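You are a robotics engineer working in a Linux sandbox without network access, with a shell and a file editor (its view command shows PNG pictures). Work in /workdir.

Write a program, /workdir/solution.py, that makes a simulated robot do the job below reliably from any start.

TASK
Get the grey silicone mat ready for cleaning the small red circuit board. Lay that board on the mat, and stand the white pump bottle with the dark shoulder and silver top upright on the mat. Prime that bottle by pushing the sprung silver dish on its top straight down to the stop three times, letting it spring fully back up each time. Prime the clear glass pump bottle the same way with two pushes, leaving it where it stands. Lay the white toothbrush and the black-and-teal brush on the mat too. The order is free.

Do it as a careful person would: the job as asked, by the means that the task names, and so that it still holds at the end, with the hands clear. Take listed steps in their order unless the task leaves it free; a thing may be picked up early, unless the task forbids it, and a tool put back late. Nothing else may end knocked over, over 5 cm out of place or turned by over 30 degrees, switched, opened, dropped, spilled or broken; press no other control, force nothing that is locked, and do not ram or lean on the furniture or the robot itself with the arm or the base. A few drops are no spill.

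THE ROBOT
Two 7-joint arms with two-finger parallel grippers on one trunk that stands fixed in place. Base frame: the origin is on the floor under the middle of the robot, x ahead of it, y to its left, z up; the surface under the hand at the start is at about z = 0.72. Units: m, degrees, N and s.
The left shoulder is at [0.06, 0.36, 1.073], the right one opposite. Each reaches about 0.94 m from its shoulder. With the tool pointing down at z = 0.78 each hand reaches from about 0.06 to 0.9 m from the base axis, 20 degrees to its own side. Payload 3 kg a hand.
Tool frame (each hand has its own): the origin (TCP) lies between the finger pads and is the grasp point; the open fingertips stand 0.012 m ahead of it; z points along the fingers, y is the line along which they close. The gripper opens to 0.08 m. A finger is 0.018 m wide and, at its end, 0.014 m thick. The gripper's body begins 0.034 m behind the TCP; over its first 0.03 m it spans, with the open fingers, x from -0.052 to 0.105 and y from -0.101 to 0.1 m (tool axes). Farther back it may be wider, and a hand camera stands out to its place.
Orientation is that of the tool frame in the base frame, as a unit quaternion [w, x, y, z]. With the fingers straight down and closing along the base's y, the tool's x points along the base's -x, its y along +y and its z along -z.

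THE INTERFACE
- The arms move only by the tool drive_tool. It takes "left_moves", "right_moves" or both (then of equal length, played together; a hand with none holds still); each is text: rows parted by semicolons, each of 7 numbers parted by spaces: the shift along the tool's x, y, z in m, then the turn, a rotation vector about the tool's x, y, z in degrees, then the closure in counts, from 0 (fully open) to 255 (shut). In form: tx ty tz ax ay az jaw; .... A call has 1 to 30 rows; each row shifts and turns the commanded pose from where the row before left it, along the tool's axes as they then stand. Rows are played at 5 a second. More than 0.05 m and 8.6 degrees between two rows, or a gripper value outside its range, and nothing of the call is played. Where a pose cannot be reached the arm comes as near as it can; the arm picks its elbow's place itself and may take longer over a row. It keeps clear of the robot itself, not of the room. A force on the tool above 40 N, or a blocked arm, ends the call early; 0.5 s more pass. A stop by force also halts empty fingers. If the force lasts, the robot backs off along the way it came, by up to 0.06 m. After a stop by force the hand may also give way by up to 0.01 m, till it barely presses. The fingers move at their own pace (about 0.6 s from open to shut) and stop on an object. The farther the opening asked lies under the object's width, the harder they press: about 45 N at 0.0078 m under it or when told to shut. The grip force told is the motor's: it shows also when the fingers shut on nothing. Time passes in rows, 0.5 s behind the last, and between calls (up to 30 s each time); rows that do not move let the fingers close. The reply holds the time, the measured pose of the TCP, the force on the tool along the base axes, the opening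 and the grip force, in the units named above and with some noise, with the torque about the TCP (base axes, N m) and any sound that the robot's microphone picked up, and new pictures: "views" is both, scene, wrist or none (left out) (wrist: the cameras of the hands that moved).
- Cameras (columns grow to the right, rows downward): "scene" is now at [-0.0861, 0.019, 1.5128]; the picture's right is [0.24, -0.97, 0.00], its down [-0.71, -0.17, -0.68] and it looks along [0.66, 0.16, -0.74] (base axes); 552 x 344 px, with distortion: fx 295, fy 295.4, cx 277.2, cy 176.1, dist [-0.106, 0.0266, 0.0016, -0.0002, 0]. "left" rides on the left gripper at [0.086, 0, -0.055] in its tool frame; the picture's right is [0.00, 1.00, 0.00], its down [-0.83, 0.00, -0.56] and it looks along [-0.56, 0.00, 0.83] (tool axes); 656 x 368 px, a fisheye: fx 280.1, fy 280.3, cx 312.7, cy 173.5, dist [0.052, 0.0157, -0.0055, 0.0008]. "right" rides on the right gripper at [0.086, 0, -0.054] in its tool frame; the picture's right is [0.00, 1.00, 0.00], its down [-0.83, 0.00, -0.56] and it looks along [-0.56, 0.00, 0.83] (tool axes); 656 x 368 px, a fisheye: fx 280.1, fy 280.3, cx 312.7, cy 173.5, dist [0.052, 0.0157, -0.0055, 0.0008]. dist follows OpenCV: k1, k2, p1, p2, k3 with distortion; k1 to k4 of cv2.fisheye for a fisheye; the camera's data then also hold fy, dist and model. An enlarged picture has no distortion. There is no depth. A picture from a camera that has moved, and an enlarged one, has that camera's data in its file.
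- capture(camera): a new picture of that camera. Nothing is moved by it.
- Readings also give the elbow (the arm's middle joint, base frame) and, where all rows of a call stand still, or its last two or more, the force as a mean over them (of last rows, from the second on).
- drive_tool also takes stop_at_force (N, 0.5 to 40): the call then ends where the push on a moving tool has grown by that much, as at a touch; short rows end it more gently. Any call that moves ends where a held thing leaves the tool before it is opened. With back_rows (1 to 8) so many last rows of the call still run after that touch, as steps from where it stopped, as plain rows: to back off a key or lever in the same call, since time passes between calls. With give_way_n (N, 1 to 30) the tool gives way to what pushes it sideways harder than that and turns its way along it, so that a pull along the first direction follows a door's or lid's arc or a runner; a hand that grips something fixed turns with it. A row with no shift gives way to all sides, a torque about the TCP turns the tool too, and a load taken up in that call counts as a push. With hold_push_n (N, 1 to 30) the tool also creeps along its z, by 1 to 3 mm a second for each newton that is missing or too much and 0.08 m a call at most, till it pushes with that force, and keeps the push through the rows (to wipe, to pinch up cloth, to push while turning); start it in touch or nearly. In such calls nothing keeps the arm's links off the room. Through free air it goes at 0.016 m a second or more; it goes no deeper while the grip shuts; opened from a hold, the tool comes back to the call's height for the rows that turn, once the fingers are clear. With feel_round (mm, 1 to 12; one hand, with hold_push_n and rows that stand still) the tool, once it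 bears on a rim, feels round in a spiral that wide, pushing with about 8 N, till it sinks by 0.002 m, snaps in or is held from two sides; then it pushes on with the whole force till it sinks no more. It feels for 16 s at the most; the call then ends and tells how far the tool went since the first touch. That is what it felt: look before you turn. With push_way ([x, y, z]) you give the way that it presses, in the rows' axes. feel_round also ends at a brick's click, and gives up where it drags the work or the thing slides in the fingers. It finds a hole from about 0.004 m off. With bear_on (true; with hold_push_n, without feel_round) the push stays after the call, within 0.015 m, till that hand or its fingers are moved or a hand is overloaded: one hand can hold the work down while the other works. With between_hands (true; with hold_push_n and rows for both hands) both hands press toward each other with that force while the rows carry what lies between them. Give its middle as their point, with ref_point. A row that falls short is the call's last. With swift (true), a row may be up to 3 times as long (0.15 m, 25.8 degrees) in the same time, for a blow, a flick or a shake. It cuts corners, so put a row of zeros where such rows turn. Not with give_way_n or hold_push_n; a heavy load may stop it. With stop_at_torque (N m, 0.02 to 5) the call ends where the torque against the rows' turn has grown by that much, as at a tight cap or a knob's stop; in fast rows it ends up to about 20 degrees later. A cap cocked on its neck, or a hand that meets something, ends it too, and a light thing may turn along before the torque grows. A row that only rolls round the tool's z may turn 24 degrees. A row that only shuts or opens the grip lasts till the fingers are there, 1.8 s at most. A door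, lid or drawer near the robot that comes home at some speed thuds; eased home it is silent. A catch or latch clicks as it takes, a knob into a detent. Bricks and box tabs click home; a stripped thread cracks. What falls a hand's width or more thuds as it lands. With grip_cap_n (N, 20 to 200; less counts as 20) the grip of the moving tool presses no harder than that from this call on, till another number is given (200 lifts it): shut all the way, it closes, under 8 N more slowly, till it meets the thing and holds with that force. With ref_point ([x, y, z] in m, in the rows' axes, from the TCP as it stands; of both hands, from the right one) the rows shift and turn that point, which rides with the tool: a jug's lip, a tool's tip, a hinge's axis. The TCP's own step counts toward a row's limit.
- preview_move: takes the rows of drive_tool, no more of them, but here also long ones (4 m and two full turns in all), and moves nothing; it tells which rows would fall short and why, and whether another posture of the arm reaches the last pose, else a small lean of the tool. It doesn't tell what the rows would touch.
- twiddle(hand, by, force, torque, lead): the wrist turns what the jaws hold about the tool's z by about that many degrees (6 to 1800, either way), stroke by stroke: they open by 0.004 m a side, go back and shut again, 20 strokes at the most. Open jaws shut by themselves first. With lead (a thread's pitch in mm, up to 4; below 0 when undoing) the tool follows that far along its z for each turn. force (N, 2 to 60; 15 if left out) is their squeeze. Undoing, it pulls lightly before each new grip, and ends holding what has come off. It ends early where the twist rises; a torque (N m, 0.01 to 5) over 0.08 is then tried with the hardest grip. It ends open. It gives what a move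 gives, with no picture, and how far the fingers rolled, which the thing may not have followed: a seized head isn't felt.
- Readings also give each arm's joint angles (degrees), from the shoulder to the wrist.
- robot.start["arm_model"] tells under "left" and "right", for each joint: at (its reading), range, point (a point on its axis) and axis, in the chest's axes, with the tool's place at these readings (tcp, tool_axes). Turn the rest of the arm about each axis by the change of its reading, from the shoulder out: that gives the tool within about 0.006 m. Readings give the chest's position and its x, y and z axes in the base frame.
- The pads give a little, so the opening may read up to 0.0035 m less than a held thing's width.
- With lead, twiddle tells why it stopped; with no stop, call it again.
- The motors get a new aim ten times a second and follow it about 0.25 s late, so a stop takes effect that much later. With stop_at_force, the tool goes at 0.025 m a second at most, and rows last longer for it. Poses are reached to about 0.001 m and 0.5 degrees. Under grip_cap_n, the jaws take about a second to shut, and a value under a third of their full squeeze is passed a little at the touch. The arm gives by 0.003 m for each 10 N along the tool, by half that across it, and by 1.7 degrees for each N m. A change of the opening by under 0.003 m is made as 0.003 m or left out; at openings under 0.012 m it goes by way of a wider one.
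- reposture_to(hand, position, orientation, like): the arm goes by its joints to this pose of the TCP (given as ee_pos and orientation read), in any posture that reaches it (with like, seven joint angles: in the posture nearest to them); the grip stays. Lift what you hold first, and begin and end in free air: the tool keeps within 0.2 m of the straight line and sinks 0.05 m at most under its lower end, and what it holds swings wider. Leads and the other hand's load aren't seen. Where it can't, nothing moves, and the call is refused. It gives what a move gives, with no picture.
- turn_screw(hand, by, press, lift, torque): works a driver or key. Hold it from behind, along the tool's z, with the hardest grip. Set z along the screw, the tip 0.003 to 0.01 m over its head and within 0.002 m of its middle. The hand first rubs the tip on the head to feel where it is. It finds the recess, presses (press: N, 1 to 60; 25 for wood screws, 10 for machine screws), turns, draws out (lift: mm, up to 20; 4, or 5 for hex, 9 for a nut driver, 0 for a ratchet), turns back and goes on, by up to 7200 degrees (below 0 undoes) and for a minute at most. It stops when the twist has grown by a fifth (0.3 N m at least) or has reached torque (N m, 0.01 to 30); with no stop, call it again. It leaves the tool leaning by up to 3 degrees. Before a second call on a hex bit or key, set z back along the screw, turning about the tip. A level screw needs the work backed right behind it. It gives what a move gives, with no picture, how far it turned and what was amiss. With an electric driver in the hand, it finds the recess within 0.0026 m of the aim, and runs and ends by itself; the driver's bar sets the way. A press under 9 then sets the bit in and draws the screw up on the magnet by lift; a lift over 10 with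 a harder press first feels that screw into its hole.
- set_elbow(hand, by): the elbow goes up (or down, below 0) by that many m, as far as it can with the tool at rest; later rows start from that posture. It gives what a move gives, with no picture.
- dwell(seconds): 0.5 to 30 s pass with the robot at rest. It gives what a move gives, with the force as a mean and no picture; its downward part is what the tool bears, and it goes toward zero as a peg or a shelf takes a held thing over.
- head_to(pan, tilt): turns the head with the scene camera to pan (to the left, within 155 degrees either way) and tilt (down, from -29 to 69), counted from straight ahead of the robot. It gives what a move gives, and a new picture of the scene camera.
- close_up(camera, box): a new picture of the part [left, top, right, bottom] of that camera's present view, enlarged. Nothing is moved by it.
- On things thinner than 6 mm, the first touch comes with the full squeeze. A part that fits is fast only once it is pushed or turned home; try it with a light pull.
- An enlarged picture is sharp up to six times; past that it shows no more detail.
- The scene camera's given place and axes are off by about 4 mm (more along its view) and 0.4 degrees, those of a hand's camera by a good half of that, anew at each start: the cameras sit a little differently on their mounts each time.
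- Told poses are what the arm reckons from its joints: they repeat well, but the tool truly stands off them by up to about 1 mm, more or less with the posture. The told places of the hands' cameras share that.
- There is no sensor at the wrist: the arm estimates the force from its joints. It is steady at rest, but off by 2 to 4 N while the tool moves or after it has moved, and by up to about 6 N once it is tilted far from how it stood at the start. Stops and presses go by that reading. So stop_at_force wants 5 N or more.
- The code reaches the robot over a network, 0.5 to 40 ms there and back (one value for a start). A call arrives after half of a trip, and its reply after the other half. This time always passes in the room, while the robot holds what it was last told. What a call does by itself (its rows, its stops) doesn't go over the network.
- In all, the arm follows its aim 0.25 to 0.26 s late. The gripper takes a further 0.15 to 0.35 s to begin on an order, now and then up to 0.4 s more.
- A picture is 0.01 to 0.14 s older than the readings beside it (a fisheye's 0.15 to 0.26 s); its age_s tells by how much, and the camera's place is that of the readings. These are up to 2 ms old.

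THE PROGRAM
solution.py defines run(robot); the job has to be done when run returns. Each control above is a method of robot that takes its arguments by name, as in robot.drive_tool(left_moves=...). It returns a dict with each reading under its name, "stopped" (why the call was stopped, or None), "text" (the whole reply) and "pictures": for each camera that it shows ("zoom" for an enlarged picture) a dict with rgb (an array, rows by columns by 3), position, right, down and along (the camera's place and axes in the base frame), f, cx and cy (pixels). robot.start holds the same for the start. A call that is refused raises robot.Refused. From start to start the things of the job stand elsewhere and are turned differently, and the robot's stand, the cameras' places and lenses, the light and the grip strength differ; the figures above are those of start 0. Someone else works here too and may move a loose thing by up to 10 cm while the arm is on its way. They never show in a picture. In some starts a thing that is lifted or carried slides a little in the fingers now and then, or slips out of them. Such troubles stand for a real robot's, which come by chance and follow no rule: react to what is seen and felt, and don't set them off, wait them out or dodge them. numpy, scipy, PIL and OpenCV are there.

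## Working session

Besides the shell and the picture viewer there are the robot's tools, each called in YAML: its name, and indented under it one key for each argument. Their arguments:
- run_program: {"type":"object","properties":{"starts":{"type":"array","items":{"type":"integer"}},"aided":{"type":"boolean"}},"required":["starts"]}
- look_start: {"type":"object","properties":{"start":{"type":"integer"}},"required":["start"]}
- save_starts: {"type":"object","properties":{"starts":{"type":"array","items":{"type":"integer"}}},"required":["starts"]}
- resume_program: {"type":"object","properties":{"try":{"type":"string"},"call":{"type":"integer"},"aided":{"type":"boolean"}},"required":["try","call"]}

Start 0 reads:
time_s: 0.0
left_ee_pos: [0.6237, 0.2894, 1.0423]
left_orientation: [0.0, 0.0, 1.0, 0.0]
left_contact_force: [0.0, 0.0, 0.0]
left_ft_torque: [0.0, 0.0, 0.0]
left_grip_width: 0.08
left_grasp_force: 0.2
left_joint angles: [3.6, 5.0, 3.7, 116.6, -0.4, 58.4, 7.4]
left_elbow: [0.1688, 0.3481, 1.3811]
right_ee_pos: [0.6146, -0.2431, 1.1192]
right_orientation: [0.0, -0.001, 1.0, 0.0]
right_contact_force: [0.0, 0.0, 0.0]
right_ft_torque: [0.0, 0.0, 0.0]
right_grip_width: 0.08
right_grasp_force: 0.1
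right_joint angles: [6.8, 1.5, 5.1, 109.5, -0.1, 68.9, 11.9]
right_elbow: [0.149, -0.342, 1.387]
chest position: [0.0001, 0.0001, 1.0729]
chest axes: [[1.0, -0.0002, 0.0], [0.0002, 1.0, 0.0], [0.0, 0.0, 1.0]]
head pan, tilt: [13.7, 47.4]
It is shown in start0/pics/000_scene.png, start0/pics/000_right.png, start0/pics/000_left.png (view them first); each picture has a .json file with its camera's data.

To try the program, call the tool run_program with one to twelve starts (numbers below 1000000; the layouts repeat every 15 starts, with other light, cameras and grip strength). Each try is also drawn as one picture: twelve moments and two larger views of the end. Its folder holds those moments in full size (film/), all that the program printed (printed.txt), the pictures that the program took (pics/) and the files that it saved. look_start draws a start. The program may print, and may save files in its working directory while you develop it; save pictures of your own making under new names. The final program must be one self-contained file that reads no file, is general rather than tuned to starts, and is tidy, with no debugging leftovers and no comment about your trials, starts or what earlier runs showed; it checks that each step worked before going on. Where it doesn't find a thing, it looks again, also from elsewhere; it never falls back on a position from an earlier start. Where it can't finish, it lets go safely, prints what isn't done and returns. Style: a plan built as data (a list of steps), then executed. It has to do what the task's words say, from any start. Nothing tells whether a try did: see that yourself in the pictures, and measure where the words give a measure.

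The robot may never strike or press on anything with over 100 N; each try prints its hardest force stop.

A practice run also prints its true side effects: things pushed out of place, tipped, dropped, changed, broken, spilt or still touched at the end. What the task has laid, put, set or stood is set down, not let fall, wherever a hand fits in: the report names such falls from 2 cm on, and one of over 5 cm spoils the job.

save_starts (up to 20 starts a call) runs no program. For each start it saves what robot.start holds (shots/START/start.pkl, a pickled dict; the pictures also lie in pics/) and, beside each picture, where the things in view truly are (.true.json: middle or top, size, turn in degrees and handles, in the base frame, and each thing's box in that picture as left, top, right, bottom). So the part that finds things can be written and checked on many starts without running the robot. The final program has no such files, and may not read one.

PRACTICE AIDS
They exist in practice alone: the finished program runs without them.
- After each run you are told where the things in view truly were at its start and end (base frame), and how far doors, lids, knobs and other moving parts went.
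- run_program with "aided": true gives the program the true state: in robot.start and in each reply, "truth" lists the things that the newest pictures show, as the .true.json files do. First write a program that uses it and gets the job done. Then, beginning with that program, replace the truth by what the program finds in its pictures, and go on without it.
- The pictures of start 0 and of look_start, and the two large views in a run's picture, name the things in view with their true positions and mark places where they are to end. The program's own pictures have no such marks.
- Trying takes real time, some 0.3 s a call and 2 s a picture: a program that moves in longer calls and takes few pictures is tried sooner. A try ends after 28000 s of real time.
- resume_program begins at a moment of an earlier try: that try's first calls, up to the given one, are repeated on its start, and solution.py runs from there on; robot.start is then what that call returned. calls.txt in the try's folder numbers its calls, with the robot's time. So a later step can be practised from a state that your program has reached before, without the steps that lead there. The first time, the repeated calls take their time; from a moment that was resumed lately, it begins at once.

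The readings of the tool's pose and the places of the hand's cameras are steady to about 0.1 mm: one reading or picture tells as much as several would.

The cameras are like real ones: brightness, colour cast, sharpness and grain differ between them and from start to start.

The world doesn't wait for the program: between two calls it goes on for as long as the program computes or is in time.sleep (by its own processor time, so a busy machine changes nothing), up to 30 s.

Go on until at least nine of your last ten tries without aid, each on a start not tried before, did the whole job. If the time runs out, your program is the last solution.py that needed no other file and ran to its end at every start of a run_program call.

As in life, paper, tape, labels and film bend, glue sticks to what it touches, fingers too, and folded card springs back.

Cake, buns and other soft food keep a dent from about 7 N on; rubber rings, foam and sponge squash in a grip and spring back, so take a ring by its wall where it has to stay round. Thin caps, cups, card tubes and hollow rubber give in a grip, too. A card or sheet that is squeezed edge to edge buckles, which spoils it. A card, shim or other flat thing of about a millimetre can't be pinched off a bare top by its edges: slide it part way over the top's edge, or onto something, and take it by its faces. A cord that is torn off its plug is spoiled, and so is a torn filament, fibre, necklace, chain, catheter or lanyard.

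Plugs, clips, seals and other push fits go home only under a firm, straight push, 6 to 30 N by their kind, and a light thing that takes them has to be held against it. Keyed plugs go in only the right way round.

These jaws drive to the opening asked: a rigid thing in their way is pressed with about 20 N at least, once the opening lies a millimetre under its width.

```bash
cd /workdir; ls -laR . | head -50; cat start0/pics/*.json; nproc; free -g; python3 -c "import cv2, scipy, numpy; print(cv2.__version__, scipy.__version__, numpy.__version__)"; pip list 2>/dev/null
```

```text
.:
total 16
drwxr-xr-x  4 agent agent 4096 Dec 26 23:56 .
drwxr-xr-x 22 root  root  4096 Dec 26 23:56 ..
drwxr-xr-x  2 agent agent 4096 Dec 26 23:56 pics
drwxr-xr-x  3 agent agent 4096 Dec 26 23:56 start0

./pics:
total 8
drwxr-xr-x 2 agent agent 4096 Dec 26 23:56 .
drwxr-xr-x 4 agent agent 4096 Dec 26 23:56 ..

./start0:
total 12
drwxr-xr-x 3 agent agent 4096 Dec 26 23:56 .
drwxr-xr-x 4 agent agent 4096 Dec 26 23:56 ..
drwxr-xr-x 2 agent agent 4096 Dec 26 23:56 pics

./start0/pics:
total 1028
drwxr-xr-x 2 agent agent   4096 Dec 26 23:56 .
drwxr-xr-x 3 agent agent   4096 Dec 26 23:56 ..
-rw-r--r-- 1 agent agent    272 Jan  1  1970 000_left.json
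-rw-r--r-- 1 agent agent 295559 Jan  1  1970 000_left.png
-rw-r--r-- 1 agent agent    270 Jan  1  1970 000_right.json
-rw-r--r-- 1 agent agent 393787 Jan  1  1970 000_right.png
-rw-r--r-- 1 agent agent    273 Jan  1  1970 000_scene.json
-rw-r--r-- 1 agent agent 333037 Jan  1  1970 000_scene.png
{"position": [0.5374, 0.2906, 1.0975], "right": [-0.0004, 1.0, -0.0005], "down": [0.8269, 0.0006, 0.5623], "along": [0.5623, -0.0002, -0.8269], "f": 280.1, "cx": 312.7, "cy": 173.5, "fy": 280.3, "dist": [0.052, 0.0157, -0.0055, 0.0008], "model": "fisheye", "age_s": 0.204}{"position": [0.5295, -0.2429, 1.173], "right": [-0.0022, 1.0, -0.0004], "down": [0.8263, 0.002, 0.5632], "along": [0.5632, 0.0009, -0.8264], "f": 280.1, "cx": 312.7, "cy": 173.5, "fy": 280.3, "dist": [0.052, 0.0157, -0.0055, 0.0008], "model": "fisheye", "age_s": 0.202}{"position": [-0.0861, 0.019, 1.5128], "right": [0.2362, -0.9717, 0.0], "down": [-0.7148, -0.1738, -0.6774], "along": [0.6582, 0.16, -0.7356], "f": 295.0, "cx": 277.2, "cy": 176.1, "fy": 295.4, "dist": [-0.106, 0.0266, 0.0016, -0.0002, 0], "model": "radial", "age_s": 0.03}2
               total        used        free      shared  buff/cache   available
Mem:               3           0           3           0           0           3
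Swap:              0           0           0
4.12.0 1.16.1 2.3.5
```

View /workdir/start0/pics/000_scene.png

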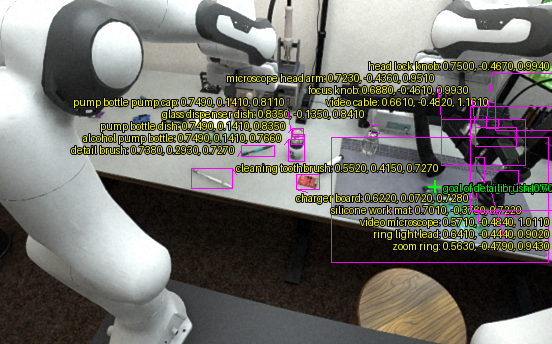

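View /workdir/start0/pics/000_right.png

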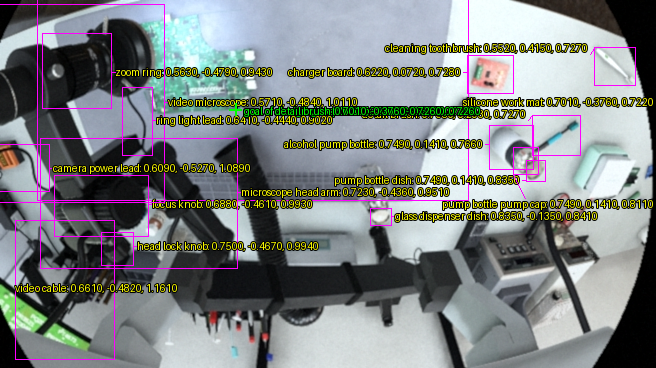

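View /workdir/start0/pics/000_left.png

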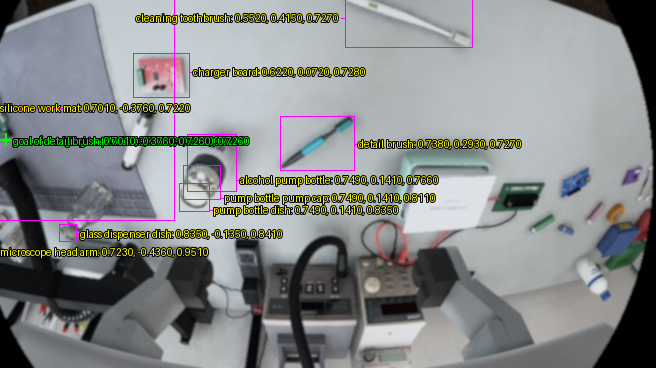

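save_starts:
  starts: [0,1,2,3,4,5,6,7,8,9,10,11,12,13,14]

```text
shots/0: start.pkl, pics/000_scene.true.json, pics/000_right.true.json, pics/000_left.true.json
shots/1: start.pkl, pics/000_scene.true.json, pics/000_right.true.json, pics/000_left.true.json
shots/2: start.pkl, pics/000_scene.true.json, pics/000_right.true.json, pics/000_left.true.json
shots/3: start.pkl, pics/000_scene.true.json, pics/000_right.true.json, pics/000_left.true.json
shots/4: start.pkl, pics/000_scene.true.json, pics/000_right.true.json, pics/000_left.true.json
shots/5: start.pkl, pics/000_scene.true.json, pics/000_right.true.json, pics/000_left.true.json
shots/6: start.pkl, pics/000_scene.true.json, pics/000_right.true.json, pics/000_left.true.json
shots/7: start.pkl, pics/000_scene.true.json, pics/000_right.true.json, pics/000_left.true.json
shots/8: start.pkl, pics/000_scene.true.json, pics/000_right.true.json, pics/000_left.true.json
shots/9: start.pkl, pics/000_scene.true.json, pics/000_right.true.json, pics/000_left.true.json
shots/10: start.pkl, pics/000_scene.true.json, pics/000_right.true.json, pics/000_left.true.json
shots/11: start.pkl, pics/000_scene.true.json, pics/000_right.true.json, pics/000_left.true.json
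shots/12: start.pkl, pics/000_scene.true.json, pics/000_right.true.json, pics/000_left.true.json
shots/13: start.pkl, pics/000_scene.true.json, pics/000_right.true.json, pics/000_left.true.json
shots/14: start.pkl, pics/000_scene.true.json, pics/000_right.true.json, pics/000_left.true.json
```

```bash
cd /workdir; ls shots/0 shots/0/pics; cat shots/0/pics/000_scene.true.json; echo; python3 -c "
import pickle
d=pickle.load(open('shots/0/start.pkl','rb'))
for k,v in d.items():
    if k=='pictures':
        for c,p in v.items(): print(c,{a:(b.shape if a=='rgb' else b) for a,b in p.items()})
    else: print(k,':',v)
"
```

```text
shots/0:
pics
start.pkl

shots/0/pics:
000_left.json
000_left.png
000_left.true.json
000_right.json
000_right.png
000_right.true.json
000_scene.json
000_scene.png
000_scene.true.json
{"time_s": 0.0, "things": [{"name": "charger board", "centre": [0.622, 0.072, 0.728], "size": [0.07, 0.05, 0.016], "yaw": 85.0, "tilt": 0, "foot_top_z": [0.72, 0.735], "box": [296, 174, 319, 189]}, {"name": "silicone work mat", "centre": [0.701, -0.376, 0.722], "size": [0.7, 0.408, 0.003], "yaw": -90.0, "tilt": 0, "foot_top_z": [0.72, 0.723], "box": [331, 137, 548, 262]}, {"name": "alcohol pump bottle", "centre": [0.749, 0.141, 0.766], "size": [0.057, 0.057, 0.093], "yaw": -47.0, "tilt": 0, "foot_top_z": [0.72, 0.813], "box": [288, 139, 304, 161]}, {"name": "pump bottle dish", "centre": [0.749, 0.141, 0.835], "handles": [[0.749, 0.141, 0.838]], "moves": "slides", "axis": [0.0, 0.0, -1.0], "now": -0.0, "shut_open": [0.0, 0.006], "box": [292, 128, 303, 136]}, {"name": "glass dispenser dish", "centre": [0.835, -0.135, 0.841], "handles": [[0.835, -0.135, 0.845]], "moves": "slides", "axis": [0.0, 0.0, -1.0], "now": -0.0, "shut_open": [0.0, 0.006], "box": [371, 125, 379, 133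]}, {"name": "cleaning toothbrush", "centre": [0.552, 0.415, 0.727], "size": [0.178, 0.012, 0.014], "yaw": 76.0, "tilt": 0, "foot_top_z": [0.72, 0.734], "box": [191, 168, 232, 188]}, {"name": "detail brush", "centre": [0.738, 0.293, 0.727], "size": [0.135, 0.012, 0.014], "yaw": 128.0, "tilt": 0, "foot_top_z": [0.72, 0.734], "box": [241, 145, 274, 156]}, {"name": "video cable", "centre": [0.661, -0.482, 1.161], "corners": [[0.72, -0.463, 1.107], [0.717, -0.455, 1.064], [0.565, -0.494, 1.205], [0.569, -0.51, 1.236]], "top_z": 1.243, "box": [495, 73, 564, 130]}, {"name": "focus knob", "centre": [0.688, -0.461, 0.993], "handles": [[0.681, -0.424, 0.996]], "moves": "turns", "axis": [-0.18, 0.98, 0.09], "pivot": [0.688, -0.461, 0.993], "now": -0.3, "shut_open": [-180.0, 180.0], "box": [475, 127, 516, 146]}, {"name": "video microscope", "centre": [0.571, -0.484, 1.011], "moves": "slides", "axis": [-0.07, -0.11, 0.99], "now": -0.0, "shut_open": [-0.02, 0.02], "box": [470, 106, 564, 210]}, {"name": "microscope head arm", "centre": [0.723, -0.436, 0.951], "handles": [[0.753, -0.401, 0.913]], "moves": "turns", "axis": [0.0, 0.0, 1.0], "pivot": [0.818, -0.372, 0.918], "now": -0.0, "shut_open": [-35.0, 35.0], "box": [441, 119, 525, 165]}, {"name": "camera power lead", "centre": [0.609, -0.527, 1.089], "corners": [[0.666, -0.531, 0.998], [0.67, -0.523, 0.995], [0.56, -0.526, 1.188], [0.56, -0.526, 1.188]], "top_z": 1.199}, {"name": "head lock knob", "centre": [0.75, -0.467, 0.994], "handles": [[0.751, -0.467, 0.994]], "moves": "turns", "axis": [-0.97, -0.23, 0.07], "pivot": [0.742, -0.469, 0.995], "now": 0.0, "shut_open": [0.0, 180.0], "box": [486, 119, 498, 128]}, {"name": "ring light lead", "centre": [0.641, -0.444, 0.902], "corners": [[0.673, -0.433, 0.919], [0.673, -0.433, 0.919],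 [0.604, -0.456, 0.89], [0.604, -0.456, 0.89]], "top_z": 0.921, "box": [475, 157, 484, 181]}, {"name": "zoom ring", "centre": [0.563, -0.479, 0.943], "handles": [[0.562, -0.48, 0.95]], "moves": "turns", "axis": [-0.07, -0.11, 0.99], "pivot": [0.567, -0.472, 0.873], "now": 0.0, "shut_open": [0.0, 120.0], "box": [491, 170, 518, 192]}, {"name": "pump bottle pump cap", "centre": [0.749, 0.141, 0.811], "size": [0.046, 0.046, 0.021], "yaw": -47.0, "tilt": 0, "foot_top_z": [0.8, 0.821], "box": [291, 134, 304, 144]}]}
stopped : None
text : time_s: 0.0
left_ee_pos: [0.6237, 0.2894, 1.0423]
left_orientation: [0.0, 0.0, 1.0, 0.0]
left_contact_force: [0.0, 0.0, 0.0]
left_ft_torque: [0.0, 0.0, 0.0]
left_grip_width: 0.08
left_grasp_force: 0.2
left_joint angles: [3.6, 5.0, 3.7, 116.6, -0.4, 58.4, 7.4]
left_elbow: [0.1688, 0.3481, 1.3811]
right_ee_pos: [0.6146, -0.2431, 1.1192]
right_orientation: [0.0, -0.001, 1.0, 0.0]
right_contact_force: [0.0, 0.0, 0.0]
right_ft_torque: [0.0, 0.0, 0.0]
right_grip_width: 0.08
right_grasp_force: 0.1
right_joint angles: [6.8, 1.5, 5.1, 109.5, -0.1, 68.9, 11.9]
right_elbow: [0.149, -0.342, 1.387]
chest position: [0.0001, 0.0001, 1.0729]
chest axes: [[1.0, -0.0002, 0.0], [0.0002, 1.0, 0.0], [0.0, 0.0, 1.0]]
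head pan, tilt: [13.7, 47.4]
time_s : 0.0
left_ee_pos : [0.6237, 0.2894, 1.0423]
left_orientation : [0.0, 0.0, 1.0, 0.0]
left_contact_force : [0.0, 0.0, 0.0]
left_ft_torque : [0.0, 0.0, 0.0]
left_grip_width : 0.08
left_grasp_force : 0.2
left_joint angles : [3.6, 5.0, 3.7, 116.6, -0.4, 58.4, 7.4]
left_elbow : [0.1688, 0.3481, 1.3811]
right_ee_pos : [0.6146, -0.2431, 1.1192]
right_orientation : [0.0, -0.001, 1.0, 0.0]
right_contact_force : [0.0, 0.0, 0.0]
right_ft_torque : [0.0, 0.0, 0.0]
right_grip_width : 0.08
right_grasp_force : 0.1
right_joint angles : [6.8, 1.5, 5.1, 109.5, -0.1, 68.9, 11.9]
right_elbow : [0.149, -0.342, 1.387]
chest position : [0.0001, 0.0001, 1.0729]
chest axes : [[1.0, -0.0002, 0.0], [0.0002, 1.0, 0.0], [0.0, 0.0, 1.0]]
head pan, tilt : [13.7, 47.4]
scene {'position': array([-0.0861,  0.019 ,  1.5128]), 'right': array([ 0.2362, -0.9717,  0.    ]), 'down': array([-0.7148, -0.1738, -0.6774]), 'along': array([ 0.6582,  0.16  , -0.7356]), 'f': 295.0, 'cx': 277.2, 'cy': 176.1, 'fy': 295.4, 'dist': array([-0.106 ,  0.0266,  0.0016, -0.0002,  0.    ]), 'model': 'radial', 'age_s': 0.03, 'rgb': (344, 552, 3)}
right {'position': array([ 0.5295, -0.2429,  1.173 ]), 'right': array([-2.2e-03,  1.0e+00, -4.0e-04]), 'down': array([0.8263, 0.002 , 0.5632]), 'along': array([ 0.5632,  0.0009, -0.8264]), 'f': 280.1, 'cx': 312.7, 'cy': 173.5, 'fy': 280.3, 'dist': array([ 0.052 ,  0.0157, -0.0055,  0.0008]), 'model': 'fisheye', 'age_s': 0.202, 'rgb': (368, 656, 3)}
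left {'position': array([0.5374, 0.2906, 1.0975]), 'right': array([-4.e-04,  1.e+00, -5.e-04]), 'down': array([8.269e-01, 6.000e-04, 5.623e-01]), 'along': array([ 5.623e-01, -2.000e-04, -8.269e-01]), 'f': 280.1, 'cx': 312.7, 'cy': 173.5, 'fy': 280.3, 'dist': array([ 0.052 ,  0.0157, -0.0055,  0.0008]), 'model': 'fisheye', 'age_s': 0.204, 'rgb': (368, 656, 3)}
arm_model : {'left': {'at': [3.56, 5.0, 3.67, 116.64, -0.38, 58.39, 7.4], 'range': [[-164.0, 164.0], [-99.0, 99.0], [-164.0, 164.0], [6.0, 174.0], [-164.0, 164.0], [-33.0, 179.0], [-209.0, 119.0]], 'point': [[0.06, 0.36, 0.0], [0.06, 0.36, 0.0], [0.0875, 0.3583, 0.3148], [0.169, 0.3479, 0.3076], [0.5362, 0.3007, 0.1765], [0.5362, 0.3007, 0.1765], [0.6234, 0.2894, 0.0695]], 'axis': [[0.0, 0.0, -1.0], [0.0621, 0.9981, 0.0], [-0.0869, 0.0054, -0.9962], [0.1256, 0.9921, -0.0056], [-0.8444, 0.1098, 0.5244], [0.129, 0.9916, 0.0], [0.0003, -0.0001, 1.0]], 'slides': [False, False, False, False, False, False, False], 'tcp': [0.6234, 0.2894, -0.0305], 'tool_axes': [[-1.0, 0.0002, 0.0003], [0.0002, 1.0, 0.0001], [-0.0003, 0.0001, -1.0]]}, 'right': {'at': [6.84, 1.49, 5.12, 109.52, -0.14, 68.94, 11.93], 'range': [[-164.0, 164.0], [-99.0, 99.0], [-164.0, 164.0], [6.0, 174.0], [-164.0, 164.0], [-33.0, 179.0], [-209.0, 119.0]], 'point': [[0.06, -0.36, 0.0], [0.06, -0.36, 0.0], [0.0682, -0.359, 0.3159], [0.1489, -0.3419, 0.3138], [0.5284, -0.2613, 0.2531], [0.5284, -0.2613, 0.2531], [0.6146, -0.243, 0.1462]], 'axis': [[0.0, 0.0, 1.0], [-0.1192, 0.9929, 0.0], [0.0259, 0.0031, 0.9997], [-0.2073, 0.9783, 0.0023], [0.9131, 0.1943, -0.3586], [-0.2082, 0.9781, 0.0], [0.0008, 0.0002, -1.0]], 'slides': [False, False, False, False, False, False, False], 'tcp': [0.6147, -0.243, 0.0462], 'tool_axes': [[-1.0, -0.0015, -0.0008], [-0.0015, 1.0,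 0.0002], [0.0008, 0.0002, -1.0]]}}
```

```bash
cd /workdir; python3 -c "
import pickle, json, numpy as np
for s in range(15):
    d=pickle.load(open(f'shots/{s}/start.pkl','rb'))
    T={}
    for c in ['scene','left','right']:
        for t in json.load(open(f'shots/{s}/pics/000_{c}.true.json'))['things']: T[t['name']]=t
    print('==',s,d['left_ee_pos'],d['right_ee_pos'],d['left_orientation'],d['right_orientation'],d['head pan, tilt'], d['chest position'], d['pictures']['scene']['position'],d['pictures']['scene']['f'],d['pictures']['left']['f'],d['pictures']['left']['rgb'].shape)
    for n in ['charger board','silicone work mat','alcohol pump bottle','pump bottle dish','glass dispenser dish','cleaning toothbrush','detail brush','video microscope']:
        t=T.get(n)
        if t: print('   ',n,t['centre'],t.get('size'),t.get('yaw'),t.get('foot_top_z'))
    print('   others',[n for n in T if n not in ['charger board','silicone work mat','alcohol pump bottle','pump bottle dish','glass dispenser dish','cleaning toothbrush','detail brush','video microscope','video cable','focus knob','microscope head arm','camera power lead','head lock knob','ring light lead','zoom ring','pump bottle pump cap']])
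"
python3 -c "
from PIL import Image
for c in ['scene','left','right']:
    ims=[Image.open(f'/workdir/shots/{s}/pics/000_{c}.png') for s in range(15)]
    w=max(i.size[0] for i in ims);h=max(i.size[1] for i in ims)
    M=Image.new('RGB',(w*3,h*5))
    for k,i in enumerate(ims): M.paste(i,((k%3)*w,(k//3)*h))
    M.save(f'/tmp/m_{c}.png')
"
```

```text
== 0 [0.6237, 0.2894, 1.0423] [0.6146, -0.2431, 1.1192] [0.0, 0.0, 1.0, 0.0] [0.0, -0.001, 1.0, 0.0] [13.7, 47.4] [0.0001, 0.0001, 1.0729] [-0.0861  0.019   1.5128] 295.0 280.1 (368, 656, 3)
    charger board [0.622, 0.072, 0.728] [0.07, 0.05, 0.016] 85.0 [0.72, 0.735]
    silicone work mat [0.701, -0.376, 0.722] [0.7, 0.408, 0.003] -90.0 [0.72, 0.723]
    alcohol pump bottle [0.749, 0.141, 0.766] [0.057, 0.057, 0.093] -47.0 [0.72, 0.813]
    pump bottle dish [0.749, 0.141, 0.835] None None None
    glass dispenser dish [0.835, -0.135, 0.841] None None None
    cleaning toothbrush [0.552, 0.415, 0.727] [0.178, 0.012, 0.014] 76.0 [0.72, 0.734]
    detail brush [0.738, 0.293, 0.727] [0.135, 0.012, 0.014] 128.0 [0.72, 0.734]
    video microscope [0.571, -0.484, 1.011] None None None
   others []
== 1 [0.5287, 0.2295, 1.0902] [0.465, -0.2874, 1.0323] [0.0, 0.0, 1.0, 0.0] [-0.001, -0.001, 1.0, -0.002] [-21.4, 57.0] [-0.0, -0.0, 1.0731] [-0.0982 -0.0258  1.5001] 237.4 280.1 (368, 656, 3)
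    charger board [0.559, 0.011, 0.728] [0.07, 0.05, 0.016] -8.0 [0.72, 0.735]
    silicone work mat [0.651, -0.426, 0.722] [0.7, 0.408, 0.003] -90.0 [0.72, 0.723]
    alcohol pump bottle [0.748, 0.104, 0.766] [0.057, 0.057, 0.093] -127.0 [0.72, 0.813]
    pump bottle dish [0.748, 0.104, 0.835] None None None
    glass dispenser dish [0.785, -0.185, 0.841] None None None
    cleaning toothbrush [0.638, 0.123, 0.727] [0.178, 0.012, 0.014] 85.0 [0.72, 0.734]
    detail brush [0.629, 0.284, 0.727] [0.135, 0.012, 0.014] 147.0 [0.72, 0.734]
    video microscope [0.521, -0.534, 1.011] None None None
   others ['ring light knob', 'microscope boom link', 'solder wire']
== 2 [0.4078, 0.0499, 1.0919] [0.4848, -0.3832, 1.0454] [0.001, 0.0, 1.0, 0.0] [0.0, 0.0, 1.0, 0.0] [-17.9, 45.8] [0.0, -0.0, 1.073] [-0.0865 -0.0251  1.515 ] 291.8 280.1 (368, 656, 3)
    charger board [0.471, -0.075, 0.728] [0.07, 0.05, 0.016] 166.0 [0.72, 0.735]
    silicone work mat [0.601, -0.476, 0.722] [0.7, 0.408, 0.003] -90.0 [0.72, 0.723]
    alcohol pump bottle [0.709, 0.028, 0.766] [0.057, 0.057, 0.093] 16.0 [0.72, 0.813]
    pump bottle dish [0.709, 0.028, 0.835] None None None
    glass dispenser dish [0.735, -0.235, 0.841] None None None
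    cleaning toothbrush [0.434, 0.219, 0.727] [0.178, 0.012, 0.014] 107.0 [0.72, 0.734]
    detail brush [0.556, 0.067, 0.727] [0.135, 0.012, 0.014] -143.0 [0.72, 0.734]
    video microscope [0.471, -0.584, 1.011] None None None
   others ['microscope boom link']
== 3 [0.407, 0.053, 1.0749] [0.5164, -0.2993, 1.0639] [0.0, 0.001, 1.0, 0.0] [0.0, 0.0, 1.0, 0.0] [6.4, 41.2] [-0.0, 0.0002, 1.0731] [-0.0794  0.0094  1.5217] 244.6 280.1 (368, 656, 3)
    charger board [0.375, 0.025, 0.728] [0.07, 0.05, 0.016] -34.0 [0.72, 0.735]
    silicone work mat [0.551, -0.526, 0.722] [0.7, 0.408, 0.003] -90.0 [0.72, 0.723]
    alcohol pump bottle [0.624, 0.049, 0.766] [0.057, 0.057, 0.093] 179.0 [0.72, 0.813]
    pump bottle dish [0.624, 0.049, 0.835] None None None
    glass dispenser dish [0.685, -0.285, 0.841] None None None
    cleaning toothbrush [0.457, 0.292, 0.727] [0.178, 0.012, 0.014] 73.0 [0.72, 0.734]
    detail brush [0.587, 0.154, 0.727] [0.135, 0.012, 0.014] -22.0 [0.72, 0.734]
   others ['microscope boom', 'glass dispenser pump cap', 'microscope boom link', 'solder wire']
== 4 [0.603, 0.1358, 1.06] [0.5411, -0.2375, 1.1065] [0.0, 0.001, 1.0, 0.0] [0.001, 0.0, 1.0, -0.001] [-4.3, 50.4] [-0.0001, -0.0, 1.0731] [-0.0868 -0.0058  1.5086] 254.0 280.1 (368, 656, 3)
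    charger board [0.579, 0.048, 0.728] [0.07, 0.05, 0.016] -173.0 [0.72, 0.735]
    silicone work mat [0.701, -0.476, 0.722] [0.7, 0.408, 0.003] -90.0 [0.72, 0.723]
    alcohol pump bottle [0.79, 0.086, 0.766] [0.057, 0.057, 0.093] -80.0 [0.72, 0.813]
    pump bottle dish [0.79, 0.086, 0.835] None None None
    glass dispenser dish [0.835, -0.235, 0.841] None None None
    cleaning toothbrush [0.562, 0.208, 0.727] [0.178, 0.012, 0.014] -100.0 [0.72, 0.734]
    detail brush [0.666, 0.275, 0.727] [0.135, 0.012, 0.014] 19.0 [0.72, 0.734]
    video microscope [0.571, -0.584, 1.011] None None None
   others []
== 5 [0.5154, 0.1349, 1.1066] [0.555, -0.3037, 1.1159] [-0.001, 0.0, 1.0, 0.0] [0.0, 0.0, 1.0, 0.0] [6.4, 50.8] [0.0, 0.0, 1.073] [-0.0875  0.0087  1.5081] 305.9 280.1 (368, 656, 3)
    charger board [0.514, -0.08, 0.728] [0.07, 0.05, 0.016] 95.0 [0.72, 0.735]
    silicone work mat [0.601, -0.476, 0.722] [0.7, 0.408, 0.003] -90.0 [0.72, 0.723]
    alcohol pump bottle [0.696, 0.111, 0.766] [0.057, 0.057, 0.093] -81.0 [0.72, 0.813]
    pump bottle dish [0.696, 0.111, 0.835] None None None
    glass dispenser dish [0.735, -0.235, 0.841] None None None
    cleaning toothbrush [0.413, 0.254, 0.727] [0.178, 0.012, 0.014] -105.0 [0.72, 0.734]
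    detail brush [0.554, 0.263, 0.727] [0.135, 0.012, 0.014] 151.0 [0.72, 0.734]
    video microscope [0.471, -0.584, 1.011] None None None
   others ['microscope boom link', 'microscope boom']
== 6 [0.5476, 0.2987, 1.0568] [0.5099, -0.1563, 1.131] [0.001, 0.001, 1.0, 0.0] [0.0, 0.0, 1.0, 0.0] [6.2, 48.1] [-0.0001, -0.0001, 1.0729] [-0.0849  0.0087  1.5118] 236.7 280.1 (368, 656, 3)
    charger board [0.581, 0.22, 0.728] [0.07, 0.05, 0.016] 95.0 [0.72, 0.735]
    silicone work mat [0.751, -0.326, 0.722] [0.7, 0.408, 0.003] -90.0 [0.72, 0.723]
    alcohol pump bottle [0.821, 0.272, 0.766] [0.057, 0.057, 0.093] 0.0 [0.72, 0.813]
    pump bottle dish [0.821, 0.272, 0.835] None None None
    glass dispenser dish [0.885, -0.085, 0.841] None None None
    cleaning toothbrush [0.781, 0.397, 0.727] [0.178, 0.012, 0.014] -10.0 [0.72, 0.734]
    detail brush [0.732, 0.192, 0.727] [0.135, 0.012, 0.014] 99.0 [0.72, 0.734]
    video microscope [0.621, -0.434, 1.011] None None None
   others ['ring light knob']
== 7 [0.6008, 0.2623, 1.1048] [0.5662, -0.2115, 1.1207] [0.0, 0.0, 1.0, 0.0] [-0.001, 0.0, 1.0, 0.0] [-11.1, 38.7] [-0.0, -0.0, 1.073] [-0.0788 -0.0167  1.5256] 285.8 280.1 (368, 656, 3)
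    charger board [0.495, -0.003, 0.728] [0.07, 0.05, 0.016] 48.0 [0.72, 0.735]
    silicone work mat [0.651, -0.426, 0.722] [0.7, 0.408, 0.003] -90.0 [0.72, 0.723]
    alcohol pump bottle [0.739, 0.148, 0.766] [0.057, 0.057, 0.093] 147.0 [0.72, 0.813]
    pump bottle dish [0.739, 0.148, 0.835] None None None
    glass dispenser dish [0.785, -0.185, 0.841] None None None
    cleaning toothbrush [0.664, 0.321, 0.727] [0.178, 0.012, 0.014] -176.0 [0.72, 0.734]
    detail brush [0.478, 0.262, 0.727] [0.135, 0.012, 0.014] -59.0 [0.72, 0.734]
    video microscope [0.521, -0.534, 1.011] None None None
   others ['microscope boom link', 'microscope boom']
== 8 [0.626, 0.2599, 1.0838] [0.5227, -0.2325, 1.0266] [0.0, 0.0, 1.0, 0.0] [0.0, 0.0, 1.0, 0.0] [-5.4, 50.3] [0.0002, -0.0001, 1.073] [-0.0869 -0.0073  1.5088] 316.6 280.1 (368, 656, 3)
    charger board [0.638, 0.106, 0.728] [0.07, 0.05, 0.016] 80.0 [0.72, 0.735]
    silicone work mat [0.651, -0.426, 0.722] [0.7, 0.408, 0.003] -90.0 [0.72, 0.723]
    alcohol pump bottle [0.74, 0.099, 0.766] [0.057, 0.057, 0.093] -92.0 [0.72, 0.813]
    pump bottle dish [0.74, 0.099, 0.835] None None None
    glass dispenser dish [0.785, -0.185, 0.841] None None None
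    cleaning toothbrush [0.617, 0.043, 0.727] [0.178, 0.012, 0.014] -179.0 [0.72, 0.734]
    detail brush [0.579, 0.403, 0.727] [0.135, 0.012, 0.014] 165.0 [0.72, 0.734]
    video microscope [0.521, -0.534, 1.011] None None None
   others ['solder wire', 'microscope boom link']
== 9 [0.5416, -0.0023, 1.0478] [0.3598, -0.4529, 1.0346] [0.0, 0.0, 1.0, 0.0] [0.0, 0.0, 1.0, 0.0] [-14.1, 61.3] [0.0, 0.0, 1.0731] [-0.1003 -0.0159  1.4949] 272.5 280.1 (368, 656, 3)
    charger board [0.381, 0.03, 0.728] [0.07, 0.05, 0.016] 87.0 [0.72, 0.735]
    silicone work mat [0.451, -0.626, 0.722] [0.7, 0.408, 0.003] -90.0 [0.72, 0.723]
    alcohol pump bottle [0.564, -0.124, 0.766] [0.057, 0.057, 0.093] -164.0 [0.72, 0.813]
    pump bottle dish [0.564, -0.124, 0.835] None None None
    glass dispenser dish [0.585, -0.385, 0.841] None None None
    cleaning toothbrush [0.477, 0.039, 0.727] [0.178, 0.012, 0.014] -64.0 [0.72, 0.734]
    detail brush [0.275, -0.042, 0.727] [0.135, 0.012, 0.014] -80.0 [0.72, 0.734]
    video microscope [0.321, -0.734, 1.011] None None None
   others ['air hose']
== 10 [0.5596, 0.2822, 1.0859] [0.4999, -0.1938, 1.0723] [0.0, 0.0, 1.0, 0.0] [0.0, 0.0, 1.0, 0.0] [8.2, 42.0] [0.0001, -0.0001, 1.073] [-0.0803  0.0121  1.5204] 258.4 280.1 (368, 656, 3)
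    charger board [0.575, 0.093, 0.728] [0.07, 0.05, 0.016] 51.0 [0.72, 0.735]
    silicone work mat [0.651, -0.426, 0.722] [0.7, 0.408, 0.003] -90.0 [0.72, 0.723]
    alcohol pump bottle [0.756, 0.144, 0.766] [0.057, 0.057, 0.093] -11.0 [0.72, 0.813]
    pump bottle dish [0.756, 0.144, 0.835] None None None
    glass dispenser dish [0.785, -0.185, 0.841] None None None
    cleaning toothbrush [0.519, 0.267, 0.727] [0.178, 0.012, 0.014] 161.0 [0.72, 0.734]
    detail brush [0.617, 0.41, 0.727] [0.135, 0.012, 0.014] -46.0 [0.72, 0.734]
    video microscope [0.521, -0.534, 1.011] None None None
   others ['glass dispenser pump cap', 'solder wire']
== 11 [0.5537, 0.2373, 1.1185] [0.4956, -0.2035, 1.1011] [-0.001, 0.001, 1.0, 0.0] [0.001, 0.001, 1.0, 0.0] [6.9, 47.0] [0.0001, 0.0001, 1.0731] [-0.0841  0.0097  1.5133] 298.4 280.1 (368, 656, 3)
    charger board [0.526, 0.033, 0.728] [0.07, 0.05, 0.016] 170.0 [0.72, 0.735]
    silicone work mat [0.651, -0.426, 0.722] [0.7, 0.408, 0.003] -90.0 [0.72, 0.723]
    alcohol pump bottle [0.748, 0.143, 0.766] [0.057, 0.057, 0.093] 170.0 [0.72, 0.813]
    pump bottle dish [0.748, 0.143, 0.835] None None None
    glass dispenser dish [0.785, -0.185, 0.841] None None None
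    cleaning toothbrush [0.545, 0.277, 0.727] [0.178, 0.012, 0.014] -88.0 [0.72, 0.734]
    detail brush [0.642, 0.331, 0.727] [0.135, 0.012, 0.014] 161.0 [0.72, 0.734]
    video microscope [0.521, -0.534, 1.011] None None None
   others []
== 12 [0.4084, 0.0382, 1.0656] [0.409, -0.4067, 1.0284] [-0.001, 0.0, 1.0, -0.001] [0.0, 0.001, 1.0, 0.0] [-30.3, 58.9] [-0.0, 0.0002, 1.073] [-0.1048 -0.0346  1.4978] 270.8 280.1 (368, 656, 3)
    charger board [0.279, -0.107, 0.728] [0.07, 0.05, 0.016] -101.0 [0.72, 0.735]
    silicone work mat [0.451, -0.526, 0.722] [0.7, 0.408, 0.003] -90.0 [0.72, 0.723]
    alcohol pump bottle [0.502, -0.03, 0.766] [0.057, 0.057, 0.093] -57.0 [0.72, 0.813]
    pump bottle dish [0.502, -0.03, 0.835] None None None
    glass dispenser dish [0.585, -0.285, 0.841] None None None
    cleaning toothbrush [0.361, 0.123, 0.727] [0.178, 0.012, 0.014] 78.0 [0.72, 0.734]
    detail brush [0.292, 0.062, 0.727] [0.135, 0.012, 0.014] -110.0 [0.72, 0.734]
    video microscope [0.321, -0.634, 1.011] None None None
   others ['microscope boom link', 'microscope boom']
== 13 [0.5383, 0.2853, 1.042] [0.5823, -0.3014, 1.0913] [0.0, 0.0, 1.0, 0.001] [0.0, 0.002, 1.0, 0.001] [-2.6, 53.5] [0.0, 0.0001, 1.073] [-0.0897 -0.0033  1.5045] 296.9 280.1 (368, 656, 3)
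    charger board [0.676, 0.079, 0.728] [0.07, 0.05, 0.016] 136.0 [0.72, 0.735]
    silicone work mat [0.651, -0.426, 0.722] [0.7, 0.408, 0.003] -90.0 [0.72, 0.723]
    alcohol pump bottle [0.768, 0.167, 0.766] [0.057, 0.057, 0.093] -11.0 [0.72, 0.813]
    pump bottle dish [0.768, 0.167, 0.835] None None None
    glass dispenser dish [0.785, -0.185, 0.841] None None None
    cleaning toothbrush [0.53, 0.231, 0.727] [0.178, 0.012, 0.014] -76.0 [0.72, 0.734]
    detail brush [0.595, 0.385, 0.727] [0.135, 0.012, 0.014] -173.0 [0.72, 0.734]
    video microscope [0.521, -0.534, 1.011] None None None
   others ['microscope boom link']
== 14 [0.5705, 0.2238, 1.1301] [0.5877, -0.2579, 1.1102] [0.0, 0.0, 1.0, 0.0] [0.0, 0.0, 1.0, 0.0] [10.5, 43.2] [-0.0001, 0.0, 1.073] [-0.0817  0.0153  1.5188] 254.4 280.1 (368, 656, 3)
    charger board [0.546, 0.036, 0.728] [0.07, 0.05, 0.016] 54.0 [0.72, 0.735]
    silicone work mat [0.651, -0.426, 0.722] [0.7, 0.408, 0.003] -90.0 [0.72, 0.723]
    alcohol pump bottle [0.705, 0.111, 0.766] [0.057, 0.057, 0.093] -142.0 [0.72, 0.813]
    pump bottle dish [0.705, 0.111, 0.835] None None None
    glass dispenser dish [0.785, -0.185, 0.841] None None None
    cleaning toothbrush [0.538, 0.26, 0.727] [0.178, 0.012, 0.014] -101.0 [0.72, 0.734]
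    detail brush [0.534, 0.125, 0.727] [0.135, 0.012, 0.014] -170.0 [0.72, 0.734]
    video microscope [0.521, -0.534, 1.011] None None None
   others ['microscope boom link']
```

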